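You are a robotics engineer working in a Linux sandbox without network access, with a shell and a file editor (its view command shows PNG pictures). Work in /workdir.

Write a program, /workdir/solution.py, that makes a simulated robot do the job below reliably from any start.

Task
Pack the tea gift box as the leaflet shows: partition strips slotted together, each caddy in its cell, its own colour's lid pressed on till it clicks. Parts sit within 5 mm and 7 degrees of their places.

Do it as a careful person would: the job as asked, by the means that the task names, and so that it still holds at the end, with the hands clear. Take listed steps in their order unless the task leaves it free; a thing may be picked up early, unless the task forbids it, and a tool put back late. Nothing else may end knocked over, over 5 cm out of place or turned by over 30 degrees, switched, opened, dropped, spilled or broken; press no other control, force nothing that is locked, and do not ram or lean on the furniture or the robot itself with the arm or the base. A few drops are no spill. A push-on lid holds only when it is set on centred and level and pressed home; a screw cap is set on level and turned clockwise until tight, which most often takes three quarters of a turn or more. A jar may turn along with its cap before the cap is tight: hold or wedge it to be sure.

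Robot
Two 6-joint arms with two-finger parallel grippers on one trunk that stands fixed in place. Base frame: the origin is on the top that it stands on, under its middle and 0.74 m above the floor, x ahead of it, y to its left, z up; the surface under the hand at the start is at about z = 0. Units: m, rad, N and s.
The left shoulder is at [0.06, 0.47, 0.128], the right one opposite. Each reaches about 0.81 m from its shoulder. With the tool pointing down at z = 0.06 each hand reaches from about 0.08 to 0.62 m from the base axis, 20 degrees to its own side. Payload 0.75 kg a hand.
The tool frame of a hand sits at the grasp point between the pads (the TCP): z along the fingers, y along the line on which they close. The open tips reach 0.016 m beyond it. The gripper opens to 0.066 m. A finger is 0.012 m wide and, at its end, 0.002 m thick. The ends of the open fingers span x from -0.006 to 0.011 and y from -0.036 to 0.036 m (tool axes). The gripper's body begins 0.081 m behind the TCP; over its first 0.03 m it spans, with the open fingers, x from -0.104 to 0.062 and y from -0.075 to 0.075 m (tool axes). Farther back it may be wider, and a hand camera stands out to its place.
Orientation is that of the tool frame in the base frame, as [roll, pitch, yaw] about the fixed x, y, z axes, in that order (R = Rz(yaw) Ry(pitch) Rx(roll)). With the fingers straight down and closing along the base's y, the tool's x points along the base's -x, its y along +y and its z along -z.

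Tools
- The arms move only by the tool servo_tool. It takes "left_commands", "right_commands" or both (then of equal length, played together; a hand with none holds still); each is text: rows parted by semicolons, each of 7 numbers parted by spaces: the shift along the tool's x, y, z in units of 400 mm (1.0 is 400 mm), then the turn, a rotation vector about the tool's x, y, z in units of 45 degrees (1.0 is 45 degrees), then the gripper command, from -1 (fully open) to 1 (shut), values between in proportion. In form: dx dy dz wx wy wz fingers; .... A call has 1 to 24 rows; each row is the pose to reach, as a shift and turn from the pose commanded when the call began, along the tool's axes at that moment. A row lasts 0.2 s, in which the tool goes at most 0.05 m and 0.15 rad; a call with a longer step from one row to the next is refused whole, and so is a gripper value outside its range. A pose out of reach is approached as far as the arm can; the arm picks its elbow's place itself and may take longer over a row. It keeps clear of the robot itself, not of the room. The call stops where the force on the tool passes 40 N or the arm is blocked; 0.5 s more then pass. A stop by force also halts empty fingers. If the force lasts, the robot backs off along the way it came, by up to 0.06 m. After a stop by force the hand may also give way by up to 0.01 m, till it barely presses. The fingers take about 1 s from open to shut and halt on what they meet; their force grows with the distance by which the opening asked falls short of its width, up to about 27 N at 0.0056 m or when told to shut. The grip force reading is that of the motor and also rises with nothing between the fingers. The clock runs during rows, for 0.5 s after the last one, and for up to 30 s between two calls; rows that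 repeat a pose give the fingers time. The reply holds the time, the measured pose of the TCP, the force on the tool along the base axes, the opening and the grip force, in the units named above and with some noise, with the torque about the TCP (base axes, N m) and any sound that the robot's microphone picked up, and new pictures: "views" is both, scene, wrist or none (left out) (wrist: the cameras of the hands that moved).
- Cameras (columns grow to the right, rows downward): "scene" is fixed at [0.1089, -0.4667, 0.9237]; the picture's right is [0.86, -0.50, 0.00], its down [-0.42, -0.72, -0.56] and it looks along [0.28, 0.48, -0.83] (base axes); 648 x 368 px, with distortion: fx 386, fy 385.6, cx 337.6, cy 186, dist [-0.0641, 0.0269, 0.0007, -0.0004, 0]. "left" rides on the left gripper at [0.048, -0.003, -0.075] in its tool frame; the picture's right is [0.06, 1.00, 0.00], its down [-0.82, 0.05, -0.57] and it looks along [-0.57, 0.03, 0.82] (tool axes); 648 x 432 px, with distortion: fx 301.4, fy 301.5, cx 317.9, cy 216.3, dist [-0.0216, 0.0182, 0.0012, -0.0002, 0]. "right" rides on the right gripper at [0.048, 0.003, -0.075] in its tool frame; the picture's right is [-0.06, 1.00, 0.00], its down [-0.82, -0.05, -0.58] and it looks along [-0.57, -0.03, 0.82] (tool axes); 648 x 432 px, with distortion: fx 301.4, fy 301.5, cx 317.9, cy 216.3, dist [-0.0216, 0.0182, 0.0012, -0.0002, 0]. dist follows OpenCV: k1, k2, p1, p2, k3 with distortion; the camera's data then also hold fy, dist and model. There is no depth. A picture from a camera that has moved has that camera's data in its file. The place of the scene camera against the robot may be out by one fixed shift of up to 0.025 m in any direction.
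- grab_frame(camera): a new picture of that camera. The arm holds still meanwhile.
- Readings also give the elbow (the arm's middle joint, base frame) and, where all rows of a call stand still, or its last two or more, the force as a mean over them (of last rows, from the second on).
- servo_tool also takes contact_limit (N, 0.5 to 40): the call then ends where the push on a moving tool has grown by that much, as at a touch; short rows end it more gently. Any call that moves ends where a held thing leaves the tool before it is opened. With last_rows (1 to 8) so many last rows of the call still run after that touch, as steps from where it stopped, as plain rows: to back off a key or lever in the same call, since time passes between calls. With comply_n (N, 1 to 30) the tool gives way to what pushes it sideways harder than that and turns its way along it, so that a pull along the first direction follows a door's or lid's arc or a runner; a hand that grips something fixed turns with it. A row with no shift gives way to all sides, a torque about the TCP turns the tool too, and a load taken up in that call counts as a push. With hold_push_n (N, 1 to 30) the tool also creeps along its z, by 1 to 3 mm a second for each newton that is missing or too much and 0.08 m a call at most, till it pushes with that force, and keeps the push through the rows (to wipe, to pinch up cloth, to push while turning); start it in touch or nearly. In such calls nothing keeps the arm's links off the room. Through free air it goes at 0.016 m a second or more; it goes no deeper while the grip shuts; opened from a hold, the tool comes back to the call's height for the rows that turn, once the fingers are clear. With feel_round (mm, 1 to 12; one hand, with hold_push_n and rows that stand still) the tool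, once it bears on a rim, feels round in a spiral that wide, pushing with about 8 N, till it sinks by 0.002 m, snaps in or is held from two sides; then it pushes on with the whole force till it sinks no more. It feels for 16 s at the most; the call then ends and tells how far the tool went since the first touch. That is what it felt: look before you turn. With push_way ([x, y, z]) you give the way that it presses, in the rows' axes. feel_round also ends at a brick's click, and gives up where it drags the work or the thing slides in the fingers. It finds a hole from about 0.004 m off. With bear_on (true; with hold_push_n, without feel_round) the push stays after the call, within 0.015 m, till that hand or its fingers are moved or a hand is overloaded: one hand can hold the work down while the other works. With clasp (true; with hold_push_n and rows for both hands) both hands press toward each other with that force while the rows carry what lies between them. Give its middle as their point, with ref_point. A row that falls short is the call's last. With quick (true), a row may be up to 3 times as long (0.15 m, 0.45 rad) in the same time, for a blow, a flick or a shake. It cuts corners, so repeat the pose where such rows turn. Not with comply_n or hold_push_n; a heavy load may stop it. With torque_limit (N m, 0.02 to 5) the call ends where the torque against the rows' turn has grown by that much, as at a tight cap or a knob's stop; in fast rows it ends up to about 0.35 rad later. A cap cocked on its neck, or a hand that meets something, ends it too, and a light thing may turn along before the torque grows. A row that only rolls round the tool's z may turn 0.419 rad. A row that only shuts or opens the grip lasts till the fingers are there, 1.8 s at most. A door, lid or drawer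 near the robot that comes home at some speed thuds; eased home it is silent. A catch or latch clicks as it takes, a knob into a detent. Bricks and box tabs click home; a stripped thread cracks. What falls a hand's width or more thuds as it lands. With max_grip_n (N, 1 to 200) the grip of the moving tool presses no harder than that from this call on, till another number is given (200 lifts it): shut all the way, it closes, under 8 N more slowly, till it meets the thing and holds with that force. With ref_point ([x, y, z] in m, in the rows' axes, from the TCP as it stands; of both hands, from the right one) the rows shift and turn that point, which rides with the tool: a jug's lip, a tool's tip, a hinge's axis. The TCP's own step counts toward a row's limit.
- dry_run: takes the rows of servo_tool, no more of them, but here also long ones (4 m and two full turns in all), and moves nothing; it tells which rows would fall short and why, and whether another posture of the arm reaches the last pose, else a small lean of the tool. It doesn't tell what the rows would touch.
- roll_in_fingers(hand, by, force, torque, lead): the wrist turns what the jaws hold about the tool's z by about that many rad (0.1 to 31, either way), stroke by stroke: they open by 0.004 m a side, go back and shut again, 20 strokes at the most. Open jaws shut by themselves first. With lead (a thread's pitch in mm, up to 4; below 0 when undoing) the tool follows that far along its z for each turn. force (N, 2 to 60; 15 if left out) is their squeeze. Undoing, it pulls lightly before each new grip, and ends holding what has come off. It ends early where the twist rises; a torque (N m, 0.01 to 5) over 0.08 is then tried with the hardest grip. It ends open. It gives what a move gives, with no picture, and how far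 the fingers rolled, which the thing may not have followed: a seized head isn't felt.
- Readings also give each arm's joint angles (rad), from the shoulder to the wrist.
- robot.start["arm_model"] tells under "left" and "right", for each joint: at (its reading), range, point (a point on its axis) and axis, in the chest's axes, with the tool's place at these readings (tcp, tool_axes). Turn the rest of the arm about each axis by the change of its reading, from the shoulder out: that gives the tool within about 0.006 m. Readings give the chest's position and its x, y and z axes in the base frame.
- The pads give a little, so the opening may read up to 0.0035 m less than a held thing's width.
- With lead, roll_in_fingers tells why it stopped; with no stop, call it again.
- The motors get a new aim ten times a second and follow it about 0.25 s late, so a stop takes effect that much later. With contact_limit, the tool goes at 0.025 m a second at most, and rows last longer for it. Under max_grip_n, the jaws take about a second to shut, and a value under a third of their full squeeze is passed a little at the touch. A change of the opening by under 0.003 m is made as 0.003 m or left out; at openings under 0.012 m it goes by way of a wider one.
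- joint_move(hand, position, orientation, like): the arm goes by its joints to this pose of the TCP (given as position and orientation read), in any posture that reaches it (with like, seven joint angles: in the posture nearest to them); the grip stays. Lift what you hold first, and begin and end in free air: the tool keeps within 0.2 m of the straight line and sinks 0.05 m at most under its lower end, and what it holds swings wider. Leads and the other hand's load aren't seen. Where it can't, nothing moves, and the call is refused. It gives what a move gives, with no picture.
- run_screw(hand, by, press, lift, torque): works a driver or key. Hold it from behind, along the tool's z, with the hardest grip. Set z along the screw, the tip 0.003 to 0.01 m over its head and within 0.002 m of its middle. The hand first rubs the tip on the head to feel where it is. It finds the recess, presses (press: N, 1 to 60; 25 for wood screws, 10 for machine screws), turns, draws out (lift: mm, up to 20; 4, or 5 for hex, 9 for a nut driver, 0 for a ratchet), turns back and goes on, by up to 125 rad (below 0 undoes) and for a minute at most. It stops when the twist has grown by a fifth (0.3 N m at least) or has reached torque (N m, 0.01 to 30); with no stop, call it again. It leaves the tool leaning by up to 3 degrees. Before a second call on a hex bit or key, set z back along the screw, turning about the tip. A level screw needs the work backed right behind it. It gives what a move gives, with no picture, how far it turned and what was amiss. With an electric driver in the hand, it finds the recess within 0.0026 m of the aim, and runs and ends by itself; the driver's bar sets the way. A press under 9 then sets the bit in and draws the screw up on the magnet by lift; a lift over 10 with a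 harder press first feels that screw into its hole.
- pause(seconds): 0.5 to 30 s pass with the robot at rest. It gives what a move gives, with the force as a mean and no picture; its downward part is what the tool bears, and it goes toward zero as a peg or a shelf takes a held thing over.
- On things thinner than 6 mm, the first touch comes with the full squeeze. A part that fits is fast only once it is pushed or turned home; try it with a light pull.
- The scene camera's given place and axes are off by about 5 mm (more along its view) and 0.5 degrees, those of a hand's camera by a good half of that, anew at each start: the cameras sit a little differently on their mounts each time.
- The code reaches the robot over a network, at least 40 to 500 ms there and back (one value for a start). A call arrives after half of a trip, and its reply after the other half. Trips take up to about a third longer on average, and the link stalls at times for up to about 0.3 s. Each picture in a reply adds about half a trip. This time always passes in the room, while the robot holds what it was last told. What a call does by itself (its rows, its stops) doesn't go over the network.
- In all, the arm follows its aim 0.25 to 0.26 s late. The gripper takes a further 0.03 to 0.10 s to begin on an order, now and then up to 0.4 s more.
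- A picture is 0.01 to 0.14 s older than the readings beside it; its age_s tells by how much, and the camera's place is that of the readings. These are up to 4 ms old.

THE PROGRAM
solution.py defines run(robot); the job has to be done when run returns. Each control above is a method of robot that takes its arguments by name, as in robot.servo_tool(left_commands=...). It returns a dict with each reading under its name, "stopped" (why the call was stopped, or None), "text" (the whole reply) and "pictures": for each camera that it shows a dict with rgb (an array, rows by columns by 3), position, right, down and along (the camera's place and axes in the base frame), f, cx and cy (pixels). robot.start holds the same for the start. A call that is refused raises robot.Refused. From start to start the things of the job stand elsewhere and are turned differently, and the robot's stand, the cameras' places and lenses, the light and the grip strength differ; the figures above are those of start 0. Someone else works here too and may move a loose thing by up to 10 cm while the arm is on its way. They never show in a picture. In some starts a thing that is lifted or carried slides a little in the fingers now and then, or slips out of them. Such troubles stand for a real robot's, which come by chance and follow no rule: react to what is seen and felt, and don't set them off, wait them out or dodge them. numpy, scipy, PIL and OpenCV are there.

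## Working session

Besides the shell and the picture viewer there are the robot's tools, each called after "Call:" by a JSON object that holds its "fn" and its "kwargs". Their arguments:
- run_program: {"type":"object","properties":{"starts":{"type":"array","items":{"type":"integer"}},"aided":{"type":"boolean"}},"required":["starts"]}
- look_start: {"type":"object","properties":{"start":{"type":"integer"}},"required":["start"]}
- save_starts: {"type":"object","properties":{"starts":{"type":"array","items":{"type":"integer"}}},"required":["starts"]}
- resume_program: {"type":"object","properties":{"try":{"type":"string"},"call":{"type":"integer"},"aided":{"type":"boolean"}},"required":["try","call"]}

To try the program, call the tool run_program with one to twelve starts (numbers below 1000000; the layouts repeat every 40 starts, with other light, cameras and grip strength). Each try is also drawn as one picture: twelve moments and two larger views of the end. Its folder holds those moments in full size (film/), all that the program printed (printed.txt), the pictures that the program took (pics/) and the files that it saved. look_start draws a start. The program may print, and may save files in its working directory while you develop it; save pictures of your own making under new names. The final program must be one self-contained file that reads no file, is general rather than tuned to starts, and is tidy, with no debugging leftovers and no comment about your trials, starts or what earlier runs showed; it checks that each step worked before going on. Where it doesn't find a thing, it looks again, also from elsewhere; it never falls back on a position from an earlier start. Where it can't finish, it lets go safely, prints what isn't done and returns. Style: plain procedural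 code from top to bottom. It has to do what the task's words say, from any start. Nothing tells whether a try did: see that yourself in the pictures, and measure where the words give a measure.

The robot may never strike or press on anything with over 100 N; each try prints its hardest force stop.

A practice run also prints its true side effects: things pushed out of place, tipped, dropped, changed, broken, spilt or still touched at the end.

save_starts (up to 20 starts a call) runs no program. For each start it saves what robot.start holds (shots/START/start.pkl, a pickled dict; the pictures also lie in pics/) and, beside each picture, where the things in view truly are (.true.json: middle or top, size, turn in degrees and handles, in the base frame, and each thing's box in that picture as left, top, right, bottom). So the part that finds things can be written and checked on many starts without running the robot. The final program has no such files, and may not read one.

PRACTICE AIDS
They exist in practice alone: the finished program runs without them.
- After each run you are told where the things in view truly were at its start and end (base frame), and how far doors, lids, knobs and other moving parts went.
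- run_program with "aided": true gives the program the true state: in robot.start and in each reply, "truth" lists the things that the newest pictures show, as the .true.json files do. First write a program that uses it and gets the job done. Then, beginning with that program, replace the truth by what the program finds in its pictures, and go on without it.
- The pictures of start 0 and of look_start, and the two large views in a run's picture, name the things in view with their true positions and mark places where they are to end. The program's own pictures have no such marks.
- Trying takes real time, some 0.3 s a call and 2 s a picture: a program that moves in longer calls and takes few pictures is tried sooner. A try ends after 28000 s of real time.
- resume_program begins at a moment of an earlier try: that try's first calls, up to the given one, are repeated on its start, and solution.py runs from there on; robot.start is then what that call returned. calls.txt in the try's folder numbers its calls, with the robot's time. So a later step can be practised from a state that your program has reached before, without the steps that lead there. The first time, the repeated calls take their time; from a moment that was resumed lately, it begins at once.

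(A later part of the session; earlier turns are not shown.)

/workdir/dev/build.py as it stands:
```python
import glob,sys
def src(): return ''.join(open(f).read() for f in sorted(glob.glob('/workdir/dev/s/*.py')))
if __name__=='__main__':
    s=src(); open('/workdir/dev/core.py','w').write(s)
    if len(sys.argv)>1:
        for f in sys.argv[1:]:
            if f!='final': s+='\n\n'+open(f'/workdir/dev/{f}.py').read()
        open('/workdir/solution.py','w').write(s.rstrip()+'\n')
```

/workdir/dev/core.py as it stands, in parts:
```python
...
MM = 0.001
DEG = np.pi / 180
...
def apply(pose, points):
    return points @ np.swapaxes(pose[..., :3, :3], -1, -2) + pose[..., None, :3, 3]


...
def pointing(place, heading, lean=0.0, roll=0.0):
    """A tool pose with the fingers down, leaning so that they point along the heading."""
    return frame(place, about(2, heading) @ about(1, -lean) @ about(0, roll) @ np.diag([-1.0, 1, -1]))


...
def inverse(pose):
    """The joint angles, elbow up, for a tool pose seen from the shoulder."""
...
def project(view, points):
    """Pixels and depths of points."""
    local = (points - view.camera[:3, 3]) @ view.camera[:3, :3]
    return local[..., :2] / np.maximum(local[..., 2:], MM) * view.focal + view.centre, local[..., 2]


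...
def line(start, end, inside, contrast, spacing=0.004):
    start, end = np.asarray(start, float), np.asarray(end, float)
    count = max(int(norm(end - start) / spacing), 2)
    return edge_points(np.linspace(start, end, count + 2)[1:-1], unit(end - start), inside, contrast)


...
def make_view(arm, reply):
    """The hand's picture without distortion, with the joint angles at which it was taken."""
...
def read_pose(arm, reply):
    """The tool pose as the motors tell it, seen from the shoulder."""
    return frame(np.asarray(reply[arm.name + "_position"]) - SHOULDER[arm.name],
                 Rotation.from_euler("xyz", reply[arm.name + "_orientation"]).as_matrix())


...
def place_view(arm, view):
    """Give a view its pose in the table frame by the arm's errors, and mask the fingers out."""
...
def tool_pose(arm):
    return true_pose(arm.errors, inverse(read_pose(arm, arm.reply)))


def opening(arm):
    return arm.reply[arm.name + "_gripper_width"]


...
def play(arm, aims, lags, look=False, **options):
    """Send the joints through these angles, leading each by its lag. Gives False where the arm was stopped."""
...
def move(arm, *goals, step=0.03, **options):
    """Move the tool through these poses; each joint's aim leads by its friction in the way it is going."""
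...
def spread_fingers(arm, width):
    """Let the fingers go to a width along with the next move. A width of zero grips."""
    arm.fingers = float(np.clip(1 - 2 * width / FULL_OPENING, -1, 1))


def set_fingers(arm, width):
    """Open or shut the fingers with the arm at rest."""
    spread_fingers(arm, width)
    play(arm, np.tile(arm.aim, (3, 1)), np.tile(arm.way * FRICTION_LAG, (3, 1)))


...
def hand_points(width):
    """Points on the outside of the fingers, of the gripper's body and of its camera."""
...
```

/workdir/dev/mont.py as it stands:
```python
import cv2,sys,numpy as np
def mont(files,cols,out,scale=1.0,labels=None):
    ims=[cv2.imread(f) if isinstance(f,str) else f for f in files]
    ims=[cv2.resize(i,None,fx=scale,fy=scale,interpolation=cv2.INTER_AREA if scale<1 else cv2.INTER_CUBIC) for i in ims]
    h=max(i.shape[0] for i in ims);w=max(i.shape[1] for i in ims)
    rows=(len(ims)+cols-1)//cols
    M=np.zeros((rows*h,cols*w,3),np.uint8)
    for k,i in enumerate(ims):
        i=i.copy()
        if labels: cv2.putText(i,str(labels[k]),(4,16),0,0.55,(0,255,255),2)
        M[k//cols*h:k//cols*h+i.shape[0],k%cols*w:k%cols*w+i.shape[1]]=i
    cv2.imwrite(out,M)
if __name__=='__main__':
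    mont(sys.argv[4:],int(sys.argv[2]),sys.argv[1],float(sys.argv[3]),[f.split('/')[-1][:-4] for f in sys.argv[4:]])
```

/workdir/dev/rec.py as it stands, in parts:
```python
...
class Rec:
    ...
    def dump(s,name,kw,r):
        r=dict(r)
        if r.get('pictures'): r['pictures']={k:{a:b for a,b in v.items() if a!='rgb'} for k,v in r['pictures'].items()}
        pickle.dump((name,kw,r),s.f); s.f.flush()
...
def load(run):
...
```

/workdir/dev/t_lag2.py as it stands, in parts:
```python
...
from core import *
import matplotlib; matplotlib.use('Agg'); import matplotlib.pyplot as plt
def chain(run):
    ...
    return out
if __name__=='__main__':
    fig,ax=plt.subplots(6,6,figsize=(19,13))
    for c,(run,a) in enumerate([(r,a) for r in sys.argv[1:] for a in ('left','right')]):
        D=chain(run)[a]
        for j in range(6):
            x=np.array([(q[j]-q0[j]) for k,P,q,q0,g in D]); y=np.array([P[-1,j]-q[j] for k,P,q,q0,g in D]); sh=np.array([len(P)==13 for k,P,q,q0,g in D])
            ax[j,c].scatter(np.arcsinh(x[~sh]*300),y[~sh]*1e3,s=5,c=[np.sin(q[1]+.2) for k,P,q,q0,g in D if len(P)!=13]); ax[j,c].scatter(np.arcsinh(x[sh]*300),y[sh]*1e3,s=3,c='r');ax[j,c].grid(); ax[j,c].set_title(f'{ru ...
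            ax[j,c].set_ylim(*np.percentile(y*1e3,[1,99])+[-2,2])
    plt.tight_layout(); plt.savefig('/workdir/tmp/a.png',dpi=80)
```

View /workdir/tmp/a.png

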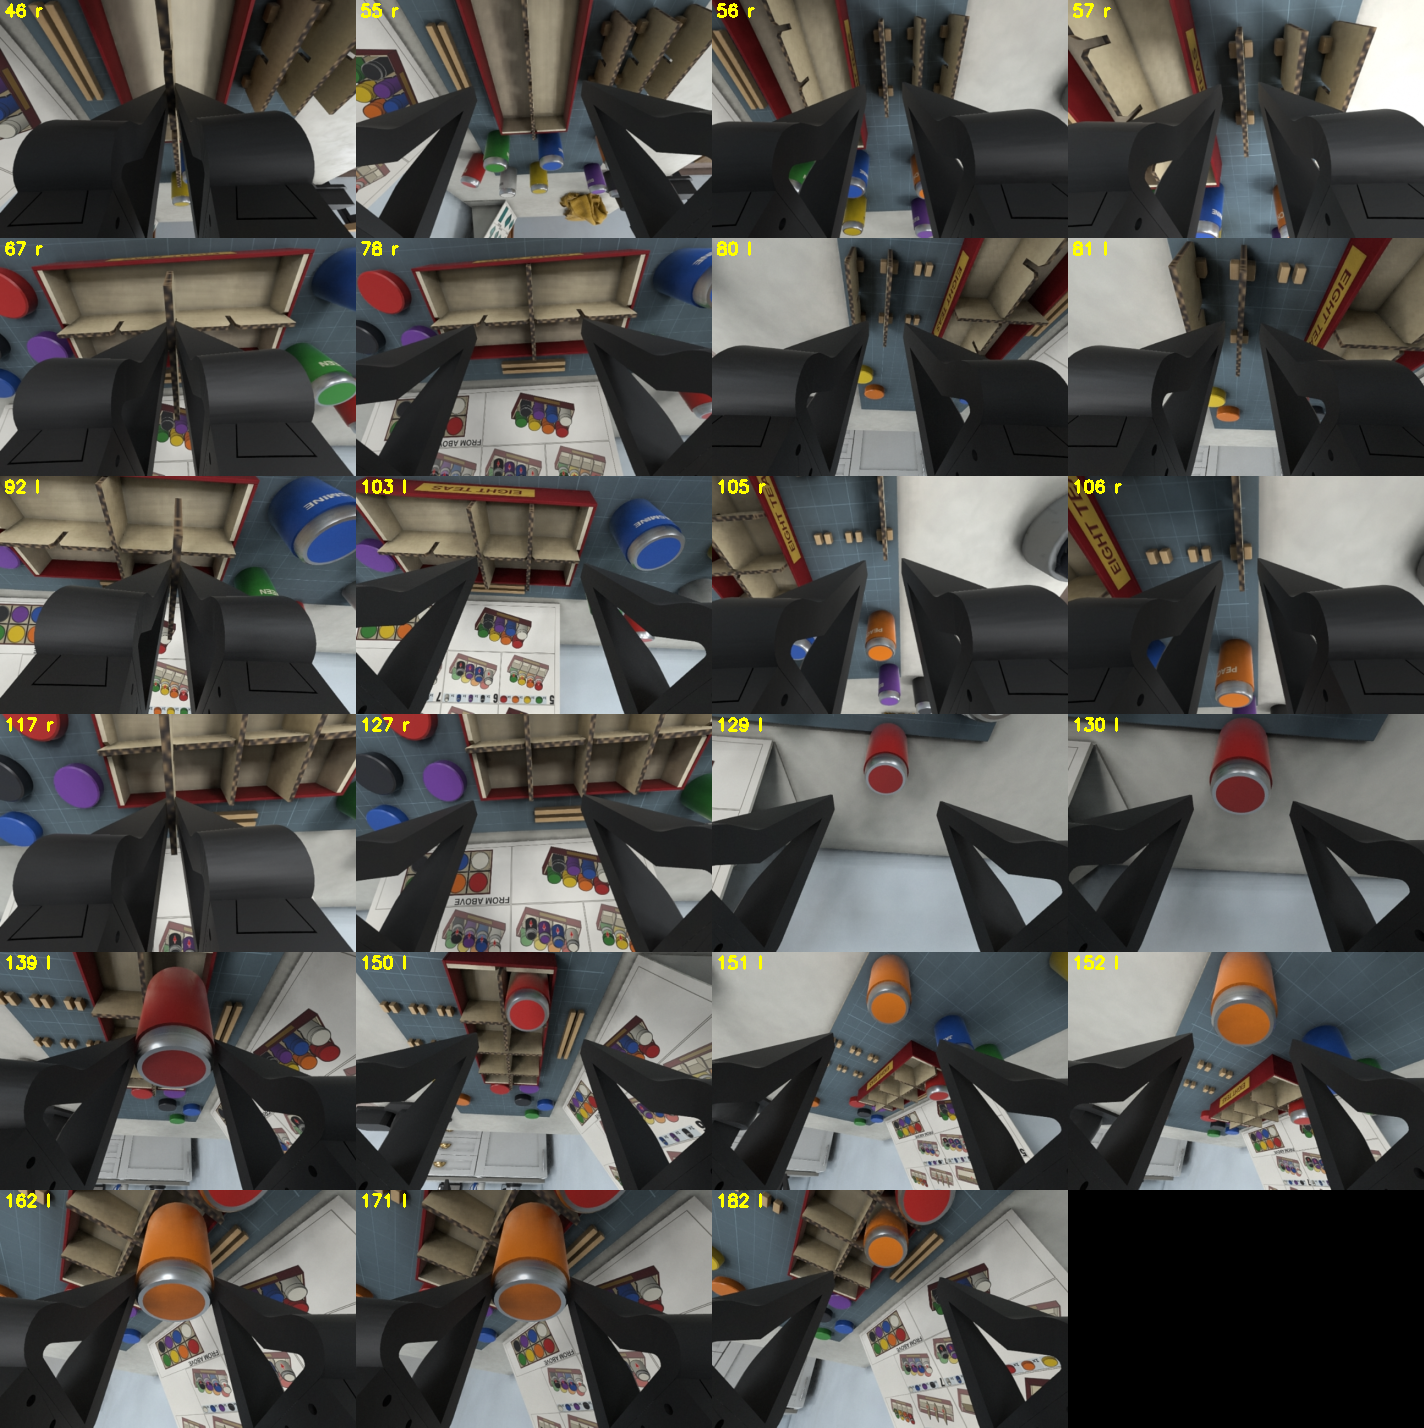

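```bash
cd /workdir/dev; cat > plot.py <<'E'
import numpy as np,cv2
def panel(series,title='',w=310,h=200,xl=None,yl=None,grid=(1,5),lines=False):
    im=np.full((h,w,3),255,np.uint8)
    X=np.concatenate([s[0] for s in series]);Y=np.concatenate([s[1] for s in series])
    xl=xl or (X.min(),X.max()+1e-9); yl=yl or tuple(np.percentile(Y,[0.5,99.5])+[-1,1])
    px=lambda x:int(28+(x-xl[0])/(xl[1]-xl[0])*(w-34)); py=lambda y:int(h-14-(y-yl[0])/(yl[1]-yl[0])*(h-28))
    for g in np.arange(np.ceil(yl[0]/grid[1]),yl[1]/grid[1])*grid[1]:
        cv2.line(im,(28,py(g)),(w,py(g)),(225,)*3 if g else (120,)*3); cv2.putText(im,f'{g:g}',(0,py(g)+4),0,.33,(0,0,0))
    for g in np.arange(np.ceil(xl[0]/grid[0]),xl[1]/grid[0])*grid[0]:
        cv2.line(im,(px(g),12),(px(g),h-14),(225,)*3 if g else (120,)*3); cv2.putText(im,f'{g:g}',(px(g)-5,h-2),0,.3,(0,0,0))
    for x,y,c in series:
        for i,(a,b) in enumerate(zip(x,y)):
            cc=c if isinstance(c,tuple) else tuple(int(v) for v in cv2.applyColorMap(np.uint8([[np.clip(c[i],0,1)*255]]),cv2.COLORMAP_JET)[0,0])
            cv2.circle(im,(px(a),py(b)),1,cc,-1)
            if lines and i: cv2.line(im,(px(x[i-1]),py(y[i-1])),(px(a),py(b)),cc)
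    cv2.putText(im,title,(30,10),0,.38,(0,0,0)); return im
def save(rows,f='/workdir/tmp/a.png'): cv2.imwrite(f,np.vstack([np.hstack(r) for r in rows]))
E
python - <<'E'
s=open('t_lag2.py').read().replace("import matplotlib; matplotlib.use('Agg'); import matplotlib.pyplot as plt","import plot")
s=s[:s.index("if __name__")]+'''if __name__=='__main__':
    cols=[]
    for c,(run,a) in enumerate([(r,a) for r in sys.argv[1:] for a in ('left','right')]):
        D=chain(run)[a]; col=[]
        for j in range(6):
            x=np.array([(q[j]-q0[j]) for k,P,q,q0,g in D]); y=np.array([P[-1,j]-q[j] for k,P,q,q0,g in D]); sh=np.array([len(P)==13 for k,P,q,q0,g in D])
            col.append(plot.panel([(np.arcsinh(x[~sh]*300),y[~sh]*1e3,np.array([np.sin(q[1]+.2) for k,P,q,q0,g in D if len(P)!=13])),(np.arcsinh(x[sh]*300),y[sh]*1e3,(0,0,0))],f'{run} {a} j{j}',w=380,grid=(2,10 if j in(1,2) else 5)))
        cols.append(col)
    plot.save(list(zip(*cols)))
'''
open('t_lag2.py','w').write(s)
E
python t_lag2.py 017_start0 017_start1
```

```text
(no output)
```

View /workdir/tmp/a.png

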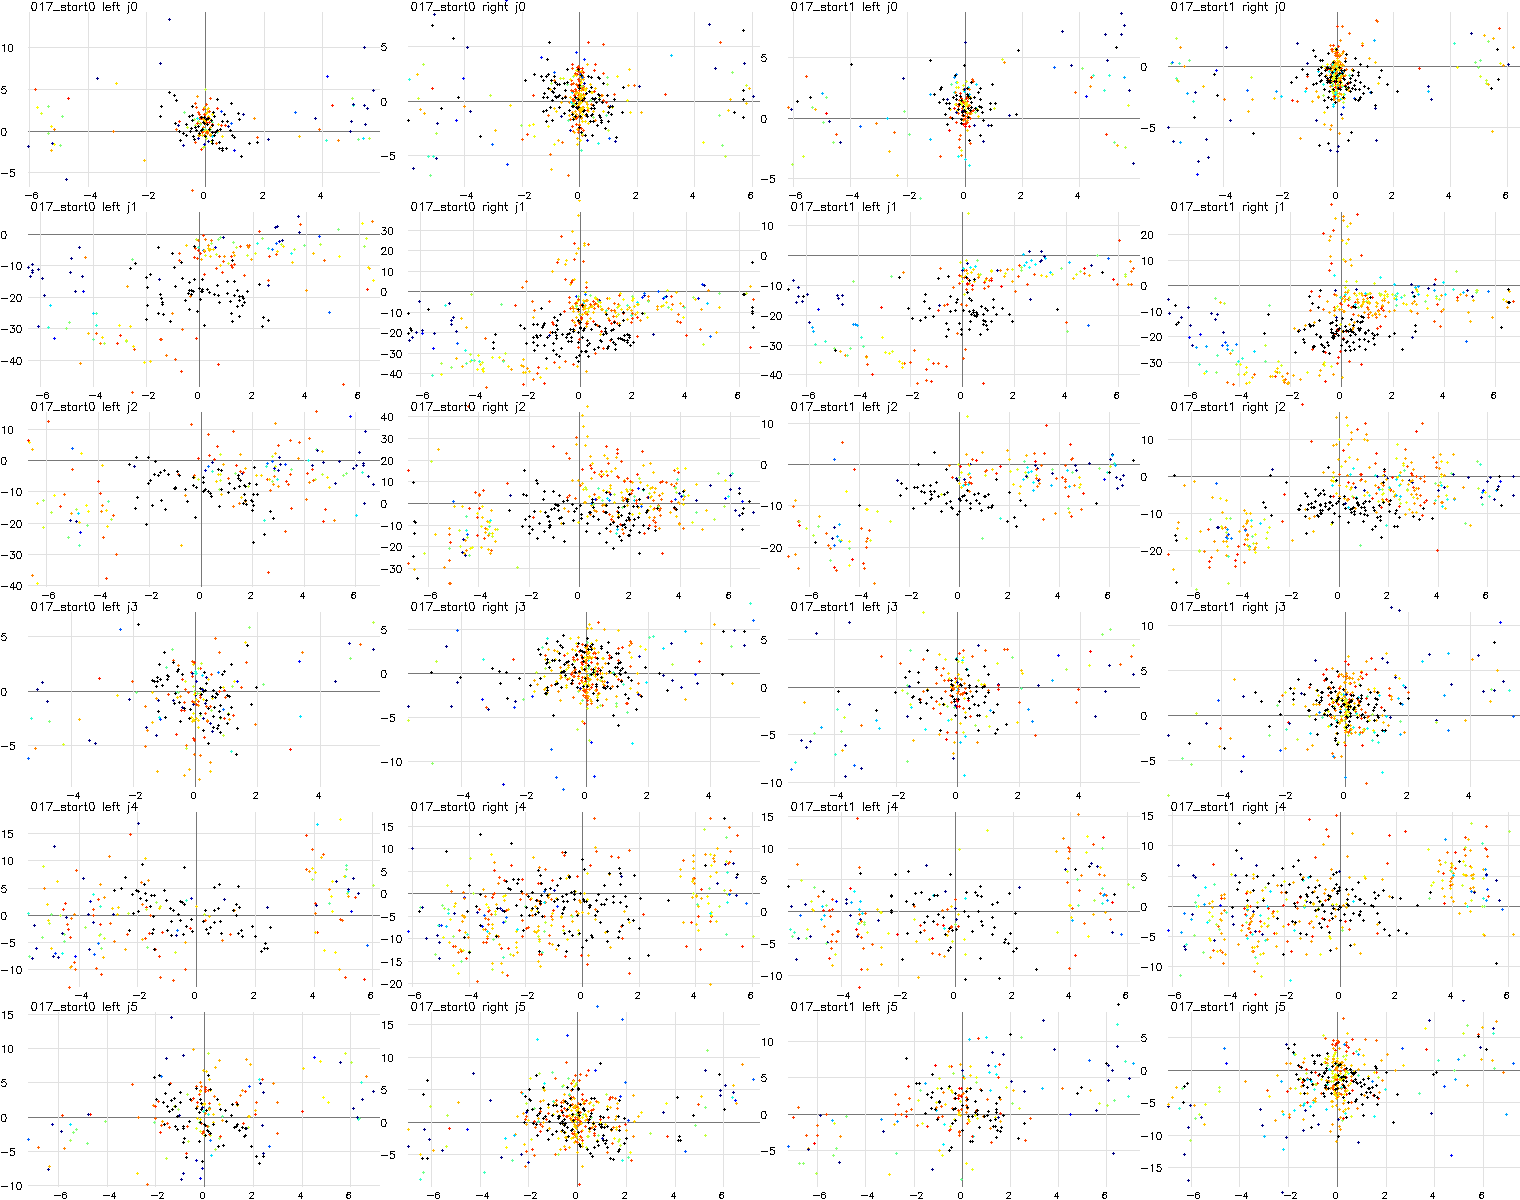

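```bash
cd /workdir/dev; cat > t_n.py <<'E'
import rec,numpy as np
from core import *
np.set_printoptions(linewidth=200,suppress=True,precision=4)
L=rec.load('017_start0')
for k in range(600,612):
    r=L[k][2]; print(r['left_position'],r['left_orientation'],r['left_joint angles'],r['left_elbow'],inverse(read_pose(Record(name='left'),r)))
for k in range(612,622):
    r=L[k][2]; print(r['right_position'],r['right_orientation'],r['right_joint angles'],r['right_elbow'],inverse(read_pose(Record(name='right'),r)))
E
python t_n.py
```

```text
[0.234, 0.3369, 0.2221] [-3.14, -0.031, 2.421] [0.654, -0.443, 0.0, 2.023, 0.0, 1.593, -0.068] [0.0011, 0.5149, 0.4249] [-0.6534 -0.4427  2.0232  0.0005  1.5922  0.0671]
[0.234, 0.3369, 0.2221] [-3.14, -0.031, 2.421] [0.654, -0.443, 0.0, 2.023, 0.0, 1.593, -0.068] [0.0011, 0.5149, 0.4249] [-0.6534 -0.4427  2.0232  0.0005  1.5922  0.0671]
[0.234, 0.3369, 0.2221] [-3.14, -0.031, 2.419] [0.654, -0.443, 0.0, 2.023, 0.0, 1.593, -0.068] [0.0011, 0.5149, 0.4249] [-0.6535 -0.4427  2.0232  0.0006  1.5922  0.0691]
[0.234, 0.3369, 0.2222] [-3.14, -0.031, 2.419] [0.654, -0.443, 0.0, 2.023, 0.0, 1.593, -0.068] [0.0011, 0.5149, 0.4249] [-0.6535 -0.4428  2.0228  0.0006  1.5926  0.0691]
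[0.234, 0.3369, 0.2222] [-3.14, -0.031, 2.419] [0.654, -0.443, 0.0, 2.023, 0.0, 1.593, -0.068] [0.0011, 0.5149, 0.4249] [-0.6535 -0.4428  2.0228  0.0006  1.5926  0.0691]
[0.234, 0.3369, 0.2222] [-3.14, -0.031, 2.419] [0.654, -0.443, 0.0, 2.023, 0.0, 1.593, -0.068] [0.0011, 0.5149, 0.4249] [-0.6535 -0.4428  2.0228  0.0006  1.5926  0.0691]
[0.234, 0.3369, 0.2222] [-3.14, -0.031, 2.419] [0.654, -0.443, 0.0, 2.023, 0.0, 1.593, -0.068] [0.0011, 0.5149, 0.4249] [-0.6535 -0.4428  2.0228  0.0006  1.5926  0.0691]
[0.234, 0.3369, 0.2222] [-3.14, -0.031, 2.419] [0.654, -0.443, 0.0, 2.023, 0.0, 1.593, -0.068] [0.0011, 0.5149, 0.4249] [-0.6535 -0.4428  2.0228  0.0006  1.5926  0.0691]
[0.234, 0.3369, 0.2222] [-3.14, -0.031, 2.419] [0.654, -0.443, 0.0, 2.023, 0.0, 1.593, -0.068] [0.0011, 0.5149, 0.4249] [-0.6535 -0.4428  2.0228  0.0006  1.5926  0.0691]
[0.234, 0.3369, 0.2222] [-3.14, -0.031, 2.419] [0.654, -0.443, 0.0, 2.023, 0.0, 1.593, -0.068] [0.0011, 0.5149, 0.4249] [-0.6535 -0.4428  2.0228  0.0006  1.5926  0.0691]
[0.234, 0.3369, 0.2222] [-3.14, -0.031, 2.419] [0.654, -0.443, 0.0, 2.023, 0.0, 1.593, -0.068] [0.0011, 0.5149, 0.4249] [-0.6535 -0.4428  2.0228  0.0006  1.5926  0.0691]
[0.234, 0.3369, 0.2222] [-3.14, -0.031, 2.419] [0.654, -0.443, 0.0, 2.023, 0.0, 1.593, -0.068] [0.0011, 0.5149, 0.4249] [-0.6535 -0.4428  2.0228  0.0006  1.5926  0.0691]
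[0.3743, -0.0754, 0.1242] [3.071, 0.012, -2.318] [0.871, 0.531, 0.0, 1.15, 0.07, 1.445, 0.038] [0.1911, -0.3149, 0.3571] [0.8705 0.5302 1.1518 0.0705 1.4445 0.0381]
[0.3735, -0.0737, 0.1163] [3.063, 0.008, -2.322] [0.871, 0.541, 0.0, 1.162, 0.079, 1.428, 0.038] [0.1921, -0.313, 0.3548] [0.8707 0.5398 1.1626 0.0789 1.4276 0.04  ]
[0.376, -0.0742, 0.1085] [3.063, 0.012, -2.327] [0.867, 0.546, 0.0, 1.176, 0.079, 1.405, 0.037] [0.194, -0.3119, 0.353] [0.8664 0.5456 1.1791 0.079  1.4014 0.0386]
[0.3753, -0.0749, 0.1072] [3.068, 0.008, -2.333] [0.869, 0.546, 0.0, 1.183, 0.075, 1.401, 0.047] [0.1929, -0.312, 0.3539] [0.8684 0.5454 1.1834 0.0741 1.4008 0.0475]
[0.3773, -0.074, 0.113] [3.068, 0.018, -2.323] [0.867, 0.543, 0.0, 1.169, 0.073, 1.41, 0.037] [0.193, -0.3131, 0.3539] [0.8667 0.5426 1.1688 0.0736 1.4091 0.0364]
[0.3755, -0.0755, 0.1089] [3.068, 0.014, -2.332] [0.867, 0.538, 0.0, 1.19, 0.073, 1.396, 0.044] [0.1929, -0.314, 0.3548] [0.8675 0.5386 1.1893 0.0738 1.3959 0.0452]
[0.3756, -0.0751, 0.0992] [3.067, 0.015, -2.334] [0.867, 0.546, 0.0, 1.211, 0.075, 1.367, 0.044] [0.1939, -0.3119, 0.354] [0.8675 0.5455 1.2105 0.0751 1.3667 0.0448]
[0.3754, -0.0752, 0.0968] [3.067, 0.015, -2.335] [0.867, 0.546, 0.0, 1.216, 0.075, 1.36, 0.044] [0.1941, -0.3122, 0.353] [0.8677 0.5464 1.2171 0.0752 1.3591 0.0454]
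[0.3747, -0.0762, 0.0909] [3.067, 0.014, -2.335] [0.867, 0.546, 0.0, 1.236, 0.075, 1.342, 0.042] [0.1941, -0.3122, 0.353] [0.8674 0.5471 1.2359 0.0756 1.3407 0.0437]
[0.374, -0.0767, 0.0882] [3.067, 0.014, -2.335] [0.867, 0.548, 0.0, 1.244, 0.077, 1.332, 0.042] [0.1941, -0.3122, 0.353] [0.8679 0.5463 1.2466 0.0758 1.3308 0.0434]
```

```bash
cd /workdir/dev; cat > t_tr.py <<'E'
import rec,sys,numpy as np
L=rec.load(sys.argv[1])
print(L[150][2]['truth'] if len(sys.argv)>2 else '')
E
python t_tr.py 017_start0 1 | cut -c1-1800
```

```text
[{'name': 'long partition strip', 'centre': [0.401, -0.049, 0.035], 'size': [0.218, 0.004, 0.046], 'yaw': -89.0, 'tilt': 0, 'foot_top_z': [0.012, 0.058]}, {'name': 'short partition strip', 'centre': [0.401, -0.102, 0.035], 'size': [0.103, 0.004, 0.046], 'yaw': -179.0, 'tilt': 0, 'foot_top_z': [0.012, 0.058]}, {'name': 'short partition strip', 'centre': [0.399, 0.005, 0.035], 'size': [0.103, 0.004, 0.046], 'yaw': 1.0, 'tilt': 1, 'foot_top_z': [0.012, 0.058]}, {'name': 'short partition strip', 'centre': [0.4, -0.048, 0.035], 'size': [0.103, 0.004, 0.046], 'yaw': -179.0, 'tilt': 1, 'foot_top_z': [0.012, 0.058]}, {'name': 'tea caddy', 'centre': [0.426, 0.035, 0.047], 'size': [0.046, 0.046, 0.07], 'yaw': -23.0, 'tilt': 0, 'foot_top_z': [0.012, 0.082]}, {'name': 'tea caddy', 'centre': [0.25, 0.132, 0.043], 'size': [0.046, 0.046, 0.07], 'yaw': 33.0, 'tilt': 0, 'foot_top_z': [0.008, 0.078]}, {'name': 'tea caddy', 'centre': [0.396, 0.265, 0.043], 'size': [0.046, 0.046, 0.07], 'yaw': -111.0, 'tilt': 0, 'foot_top_z': [0.008, 0.078]}, {'name': 'tea caddy', 'centre': [0.474, 0.118, 0.043], 'size': [0.046, 0.046, 0.07], 'yaw': -110.0, 'tilt': 0, 'foot_top_z': [0.008, 0.078]}, {'name': 'tea caddy', 'centre': [0.479, 0.288, 0.043], 'size': [0.046, 0.046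, 0.07], 'yaw': 65.0, 'tilt': 0, 'foot_top_z': [0.008, 0.078]}, {'name': 'tea caddy', 'centre': [0.372, 0.12, 0.043], 'size': [0.046, 0.046, 0.07], 'yaw': -78.0, 'tilt': 0, 'foot_top_z': [0.008, 0.078]}, {'name': 'tea caddy', 'centre': [0.245, 0.289, 0.043], 'size': [0.046, 0.046, 0.07], 'yaw': 71.0, 'tilt': 0, 'foot_top_z': [0.008, 0.078]}, {'name': 'tea caddy', 'centre': [0.166, 0.366, 0.035], 'size': [0.046, 0.046, 0.07], 'yaw': 159.0, 'tilt': 0, 'foot_top_z': [0.0, 0.07]}, {'name': 'red caddy lid', 'centre': [0.372, -0.22, 0.016], 's
```

```bash
cd /workdir/dev; cat > t_tr.py <<'E'
import rec,sys,numpy as np
L=rec.load(sys.argv[1]); last=None
for k,(n,kw,r) in enumerate(L):
    T=r.get('truth')
    if not T or not r.get('pictures'): continue
    lo=[t for t in T if t['name'].startswith('long')]
    if not lo or abs(lo[0]['centre'][2]-.035)>.002: continue
    c=np.array(lo[0]['centre']); y0=(lo[0]['yaw']+180)%180-90; a=np.radians(y0); R=np.array([[np.cos(a),np.sin(a)],[-np.sin(a),np.cos(a)]])
    s=f"L({c[0]*1e3:.0f},{c[1]*1e3:.0f},{y0:.0f})"
    S=[];C=[]
    for t in T:
        d=R@(np.array(t['centre'])-c)[:2]*1e3
        if abs(d[0])>50 or abs(d[1])>110: continue
        if t['name'].startswith('short') and t['centre'][2]<.037: S.append((round(d[1]/54.6),f"S{round(d[1]/54.6)}({d[0]:.0f},{d[1]-round(d[1]/54.6)*54.6:.0f},{(t['yaw']+90)%180-90-y0:.0f})"))
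        if t['name']=='tea caddy' and t['centre'][2]<.05:
            i=int(np.round(1.5-d[1]/54.6)); C.append(((d[0]<0)*4+i,f"c{(d[0]<0)*4+i}({d[0]-np.sign(d[0])*27.3:.0f},{d[1]-(1.5-i)*54.6:.0f})"))
    s+=' '+' '.join(x for _,x in sorted(S))+' '+' '.join(x for _,x in sorted(C))
    if s!=last and len(S)>0: print(k,s)
    last=s
E
python t_tr.py 017_start0 | awk 'NR%2==0' | tail -32; python t_tr.py 017_start1 | tail -2
```

```text
103 L(402,-49,1) S0(0,0,-1) S1(-0,-2,-1) 
150 L(401,-49,1) S-1(-1,2,0) S0(-1,1,0) S1(-1,-1,0) c0(-1,2)
182 L(401,-49,1) S-1(-1,2,0) S0(-1,1,0) S1(-1,-1,0) c0(0,2) c1(1,-1)
271 L(401,-49,1) S-1(-1,2,0) S0(-1,1,0) S1(-1,-1,0) c0(0,2) c1(1,-1) c2(0,1) c3(0,1)
303 L(401,-48,1) S-1(0,1,0) S0(-1,1,0) S1(-1,-2,0) c0(0,2) c1(1,-1) c2(0,1) c3(0,0)
333 L(401,-48,1) S-1(-1,1,0) S0(-1,0,0) S1(-1,-2,1) c0(-1,1) c1(1,1) c2(0,-0) c3(0,0)
364 L(400,-49,1) S-1(0,1,0) S0(0,1,0) S1(-0,-1,1) c0(-1,1) c1(0,-1) c2(1,-0) c3(1,1)
393 L(400,-49,1) S-1(0,1,0) S0(0,1,0) S1(-0,-1,1) c0(-1,1) c1(0,-1) c2(0,-0) c3(2,1)
424 L(400,-49,1) S-1(0,1,0) S0(0,1,0) S1(-0,-1,1) c0(-1,1) c1(0,-1) c2(0,-0) c3(1,1) c4(-0,-0)
491 L(400,-49,1) S-1(0,1,1) S0(0,0,1) S1(-0,-1,0) c0(-1,1) c1(0,-1) c2(0,-0) c3(1,1) c4(-0,-0) c5(1,-3) c6(-0,-0)
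557 L(400,-49,1) S-1(0,2,1) S0(0,0,1) S1(-0,-1,0) c0(0,1) c1(0,-1) c2(0,-0) c3(1,1) c4(1,-0) c5(1,-3) c6(-0,-0) c7(-0,0)
590 L(400,-49,1) S-1(0,1,1) S0(0,0,1) S1(-0,-2,1) c0(-1,1) c1(0,-1) c2(0,-0) c3(1,0) c4(-0,-2) c5(1,-2) c6(-0,-0) c7(-0,-1)
613 L(400,-49,1) S-1(1,2,5) S0(0,0,1) S1(-1,-2,1) c0(-1,1) c1(0,-1) c2(0,2) c3(2,5) c4(-1,-2) c5(1,-3) c6(-0,-0) c7(-0,-1)
628 L(401,-50,0) S-1(0,1,0) S0(0,-1,0) S1(0,-1,0) c0(-1,0) c1(-1,-0) c2(-0,-1) c3(1,1) c4(0,-2) c5(-1,-0) c6(1,0) c7(2,2)
637 L(401,-50,0) S-1(0,1,0) S0(0,-1,0) S1(0,-1,0) c0(-1,0) c1(-1,-0) c2(-1,-1) c3(1,1) c4(0,-2) c5(-1,-0) c6(1,0) c7(2,2)
```

```bash
cd /workdir/dev; sed -n '112,128p;255,270p;338,362p' ../runs/017_start1/log.txt | cut -c1-190; python - <<'E'
import rec
from mont import mont
L=rec.load('017_start1'); F=[];N=[]
for k,(n,kw,r) in enumerate(L):
    if 215<=k<=232 or 448<=k<=461 or 576<=k<=586:
        for c,p in (r.get('pictures') or {}).items(): F.append(p['file']);N.append(str(k))
mont(F,4,'/workdir/tmp/a.png',.55,N)
E
```

```text
[212] sight True [ 0.2 -0.   0.3] 96 0.519 [ 0.1  0.2 -0.2  0.1  0.   0.2]
[219] down [ 0.  -0.6  1.2 -0.2  0.   0. ] 3.9 3
[220] width 0.0446 23.9
[223] grip 91 0.648 [ 0.1  0.  -0.   0.   0.2 -0. ]
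[223] box 134 0.642 [ 0.3 -0.1  0.2]
[223] put True [ 0.2 -1.  -0.1  0.1  0.1 -0. ]
[227] down [-0.   0.6 -1.1 -0.1  0.1  0.2] 4 0
[230] box 197 0.711 [0.3 0.  0.2]
[230] sight True [ 0.3 -0.6 -0.5] 76 0.212 [ 0.5 -0.5 -0.4 -0.2 -0.3  0. ]
[230] TROUBLE it is not where it was
[231] box 141 0.624 [0.4 0.6 0.2]
[232] box 97 0.784 [ 0.3  0.4 -0. ]
[233] box 124 0.839 [0.8 0.2 0.1]
[234] search [('caddy', 'green', (np.float64(0.5821113353495644), array([ 28.3, -81.8,  46.4]), array([0., 0., 1.])))]
[234] plan caddy green right True (28,-78,79 h90 l-0 r0) (28,-78,80 h90 l0 r-0)
[235] box 191 0.686 [0.6 0.2 0.2]
[235] sight True [ 0.3 -0.4 -0.3] 87 0.618 [ 0.4 -0.4  0.1 -0.1 -0.3  0.4]
[440] plan caddy black left False (-143,413,68 h-60 l-1 r0) (-148,97,75 h-60 l-0 r0)
[441] sight True [ 0.   0.  -0.1] 96 0.775 [ 1.5 -2.4 -1.6 -5.2 -2.1 -0.1]
[442] sight True [-0.3  0.  -0.2] 96 0.577 [ 1.5 -1.9 -1.8 -1.6 -1.5  0.2]
[448] down [ 0.9 -1.7  1.6 -0.3 -0.2 -0. ] 4.9 0
[449] width 0.0448 24
[452] grip 91 0.527 [-1.8  0.2 -0.1 -0.1 -4.8 -0. ]
[452] put True [-0.2 -0.3  0.7 -0.1  0.  -0.1]
[456] down [ 0.1 -0.2 -0.8  0.2 -0.   0. ] 3.6 0
[459] sight True [0.4 0.2 0.7] 48 0.175 [-4.8  8.9 -0.  -0.  -0.  -0. ]
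[459] TROUBLE it is not where it was
[461] box 194 0.99 [ 0.2 -0.5  0.2]
[463] search [('caddy', 'black', (np.float64(0.5116212680658709), array([-158.5,  114. ,   42.5]), array([-0.,  0.,  1.])))]
[463] plan caddy black right True (-158,116,75 h75 l10 r-1) (-26,-81,80 h45 l10 r0)
[465] box 62 0.984 [ 0.2 -0.5  0.1]
[465] sight True [ 0.  -0.2  0.5] 96 0.658 [-0.2  0.  -0.2 -0.1 -0.  -0.3]
[466] box 55 0.945 [ 0.3 -0.7  0.1]
[572] sight True [-0.1  0.  -0.2] 54 0.768 [ 0.2  0.4  0.2  0.   0.  -0.1]
[573] sight True [ 0.  -0.2  0. ] 54 0.768 [-0.1 -0.1  0.2  0.  -0.  -0. ]
[577] down [ 0.2  0.7 -0.2  0.2 -0.2  0.2] 5.4 0
[578] width 0.0448 23.9
[581] grip 43 0.535 [ 2.4 -0.2 -1.6  0.1 -1.   0. ]
[581] box 73 1 [ 0.6 -0.1  0.1]
[581] put True [ 0.1 -0.5  0.2  0.1  0.  -0. ]
[581] caddy 32 0.906 [-0.1  0.2  0.  -0.1 -0.1 -0.1]
[584] down [ -0.1   0.1 -10.9  -0.2   0.3  -0.1] 11.5 0
[584] JAM 10.9
[586] grip 43 0.651 [ 1.2 -0.6 -1.3  0.1  0.8 -0. ]
[586] box 83 1 [0.5 0.1 0.2]
[586] put True [ 0.1 -0.3  0.3  0.1  0.  -0. ]
[586] caddy 29 0.931 [ 0.   0.4 -0.  -0.  -0.1  0. ]
[588] down [ -1.   -0.4 -10.9  -0.4   0.3  -0. ] 12.6 0
[588] JAM 10.9
[590] grip 42 0.595 [ 1.6 -0.4 -1.6  0.   0.9 -0. ]
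[590] box 80 1 [0.6 0.1 0.2]
[590] put True [ 0.1 -0.   0.2  0.1  0.   0. ]
[590] caddy 30 1 [ 0.2  0.2 -0.  -0.  -0.   0. ]
[595] down [ -1.1   0.1 -12.3  -0.3   0.3   0.3] 16.3 0
[595] JAM 12.3
[596] TROUBLE it does not go in
[599] grip 41 0.585 [-4.1  0.1  0.3  0.   2.5  0. ]
[599] put True [ 0.1  0.1 -0.1 -0.  -0.   0.1]
```

View /workdir/tmp/a.png

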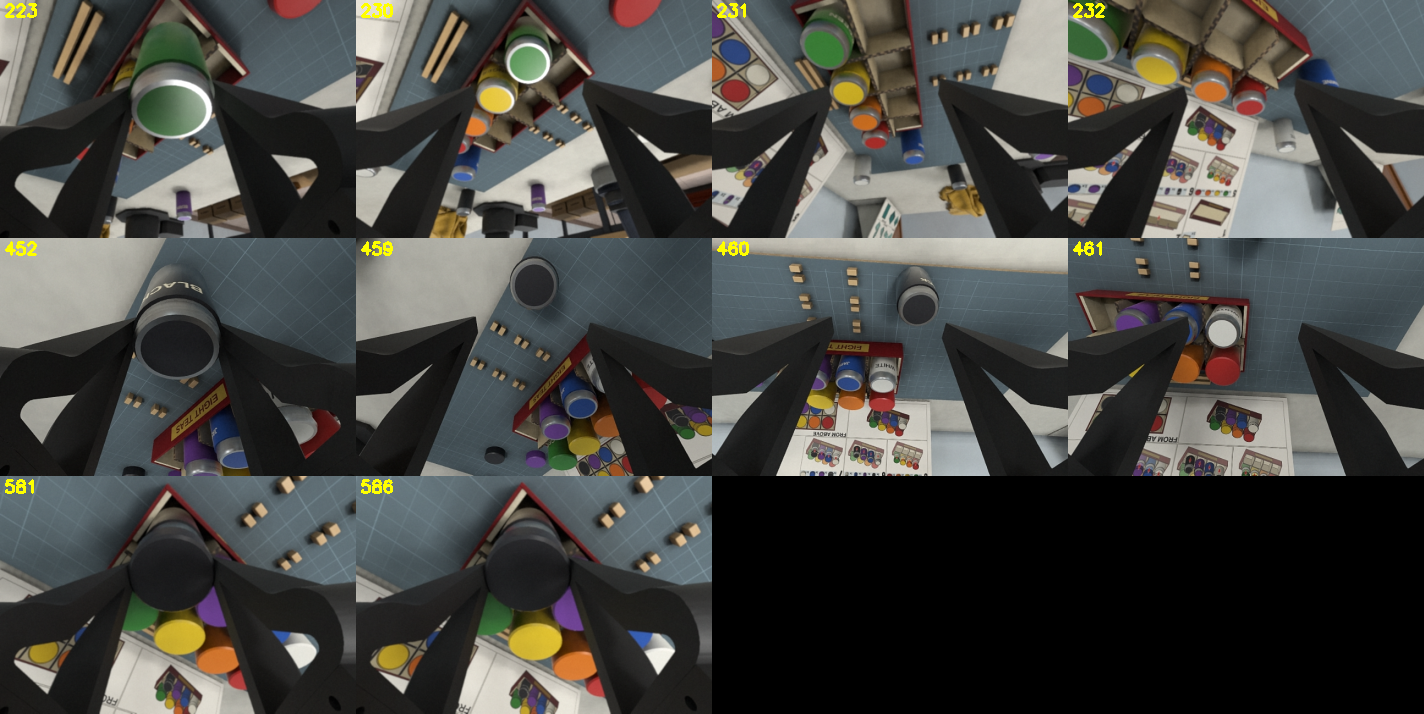

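```bash
cd /workdir/dev; cat > x_fing.py <<'E'

import sys, pickle
sys.path.insert(0,'/workdir/dev'); import rec
def note(*a): pass
def run(robot):
    world,n=pickle.load(open('/workdir/runs/017_start0/w00.pkl','rb'))
    for a in world.arms: a.robot=robot
    l,r=world.arms; out=[]
    for k,(h,wd) in enumerate([(0,0.062),(90,0.062),(0,0.0),(45,0.03)]):
        spread_fingers(r,wd)
        move(r,pointing(np.array([-0.06,-0.05,0.14]),h*DEG)); set_fingers(r,wd)
        move(l,pointing(np.array([-0.06,0.105,0.215]),-90*DEG,45*DEG),look=True)
        v=make_view(l,l.reply); place_view(l,v); r.reply=l.reply
        out.append((v,tool_pose(r),opening(r)))
    pickle.dump(out,open('out.pkl','wb'))
E
python build.py x_fing
```

```text
(no output)
```

Call:
{"fn": "resume_program", "kwargs": {"try": "017_start0", "call": 32, "aided": true}}

```text
start 0: the program ran to its end; ended at 108 s after 12 calls; force stops 0; side effects: none; picture: runs/018_start0/film.png
truly, at the start (base frame, m): long partition strip middle [0.497, -0.05, 0.031], turned -90.0 degrees; short partition strip middle [0.234, -0.05, 0.031], turned -90.0 degrees; short partition strip middle [0.272, -0.05, 0.031], turned -90.0 degrees; short partition strip middle [0.31, -0.05, 0.031], turned -90.0 degrees; tea caddy middle [0.546, 0.212, 0.039], turned 67.0 degrees; tea caddy middle [0.25, 0.132, 0.043], turned 33.0 degrees; tea caddy middle [0.396, 0.265, 0.043], turned -111.0 degrees; tea caddy middle [0.474, 0.118, 0.043], turned -110.0 degrees; tea caddy middle [0.479, 0.288, 0.043], turned 65.0 degrees; tea caddy middle [0.372, 0.12, 0.043], turned -78.0 degrees; tea caddy middle [0.245, 0.289, 0.043], turned 71.0 degrees; tea caddy middle [0.166, 0.366, 0.035], turned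 159.0 degrees; red caddy lid middle [0.372, -0.22, 0.016], turned -90.0 degrees; orange caddy lid middle [0.257, -0.301, 0.016], turned 14.0 degrees; green caddy lid middle [0.462, -0.387, 0.016], turned -55.0 degrees; white caddy lid middle [0.16, -0.168, 0.008], turned 2.0 degrees
truly, at the end (base frame, m): long partition strip middle [0.497, -0.05, 0.031], turned -90.0 degrees; short partition strip middle [0.234, -0.05, 0.031], turned -90.0 degrees; short partition strip middle [0.272, -0.05, 0.031], turned -90.0 degrees; short partition strip middle [0.31, -0.05, 0.031], turned -90.0 degrees; tea caddy middle [0.546, 0.212, 0.039], turned 67.0 degrees; tea caddy middle [0.25, 0.132, 0.043], turned 33.0 degrees; tea caddy middle [0.396, 0.265, 0.043], turned -111.0 degrees; tea caddy middle [0.474, 0.118, 0.043], turned -110.0 degrees; tea caddy middle [0.479, 0.288, 0.043], turned 65.0 degrees; tea caddy middle [0.372, 0.12, 0.043], turned -78.0 degrees; tea caddy middle [0.245, 0.289, 0.043], turned 71.0 degrees; tea caddy middle [0.166, 0.366, 0.035], turned 159.0 degrees; red caddy lid middle [0.372, -0.22, 0.016], turned -90.0 degrees; orange caddy lid middle [0.257, -0.301, 0.016], turned 14.0 degrees; yellow caddy lid middle [0.23, -0.228, 0.016], turned 8.0 degrees; green caddy lid middle [0.462, -0.387, 0.016], turned -55.0 degrees
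```

```bash
cd /workdir/dev; cat > t_f.py <<'E'
import pickle,sys,types
import core; from core import *
out=pickle.load(open('/workdir/runs/018_start0/out.pkl','rb')); ims=[]
for v,tool,op in out:
    im=cv2.resize(np.uint8(np.clip((v.image/255)**.55*255,0,255))[:,:,::-1],None,fx=2,fy=2,interpolation=cv2.INTER_CUBIC)
    P=hand_points(op); px,d=project(v,apply(tool,P))
    for p,q in zip(px,P): cv2.circle(im,tuple(np.int32(p*2+.5)),2,(0,0,255) if q[1]>0 else (0,255,0),-1)
    ims.append(im[150:864,280:1020])
cv2.imwrite('/workdir/tmp/a.png',np.vstack([np.hstack(ims[:2]),np.hstack(ims[2:])]))
E
python t_f.py
```

```text
(no output)
```

View /workdir/tmp/a.png

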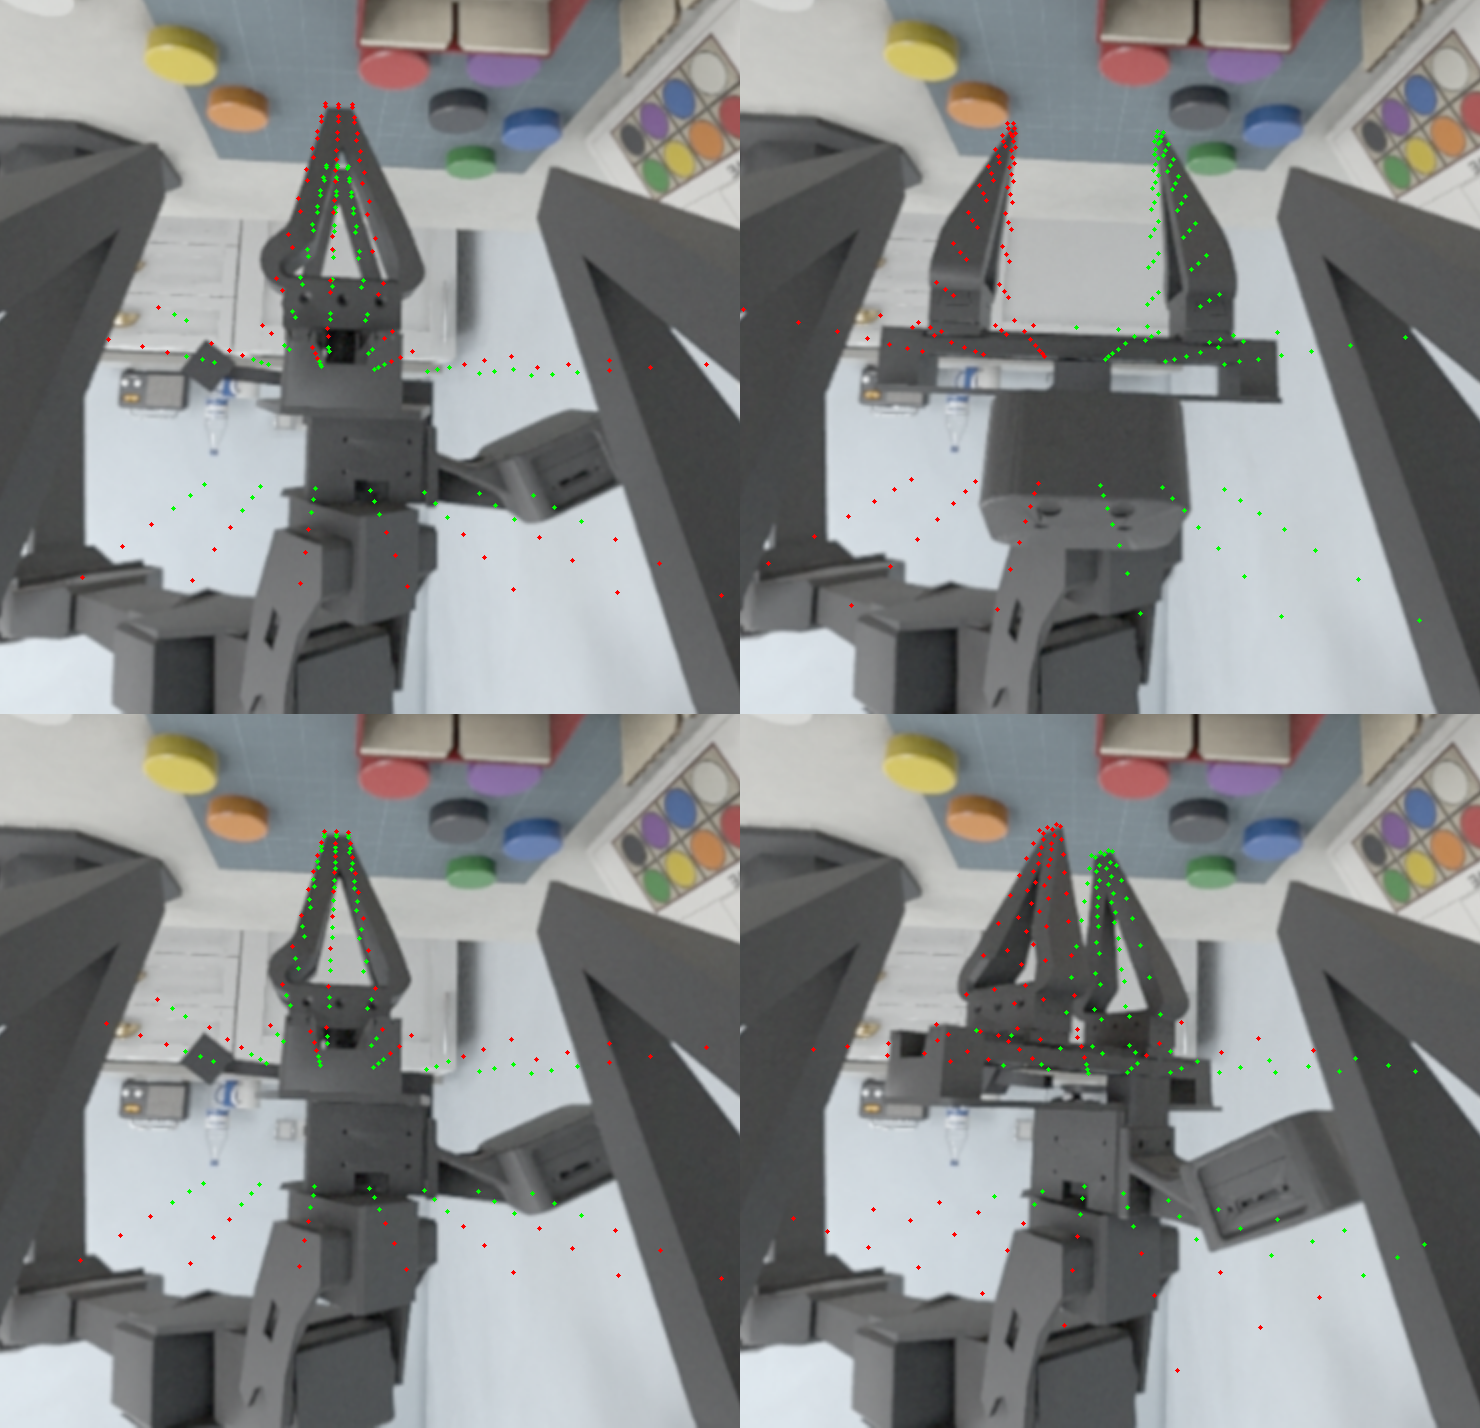

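```bash
cd /workdir/dev; cat > x_ramp.py <<'E'

import sys, pickle
def note(*a): pass
def run(robot):
    world,n=pickle.load(open('/workdir/runs/017_start0/w00.pkl','rb'))
    for a in world.arms: a.robot=robot
    l,r=world.arms; out=[]
    move(r,pointing(np.array([0.0,-0.03,0.13]),45*DEG))
    aim=r.aim.copy(); A=np.array([12,40,30,15,18,15])*MM
    for t in np.r_[np.arange(0,20),np.arange(20,-20,-1),np.arange(-20,21)]/20:
        play(r,aim[None],(t*A)[None]); out.append((t*A,inverse(read_pose(r,r.reply))-aim,np.array(r.reply['right_contact_force'])))
    for t in np.r_[np.arange(5,-5,-1),np.arange(-5,6),np.arange(5,-5,-1),np.arange(-5,6)]/5:
        play(r,aim[None],(t*A)[None]); out.append((t*A,inverse(read_pose(r,r.reply))-aim,np.array(r.reply['right_contact_force'])))
    pickle.dump(out,open('out.pkl','wb'))
E
python build.py x_ramp
```

```text
(no output)
```

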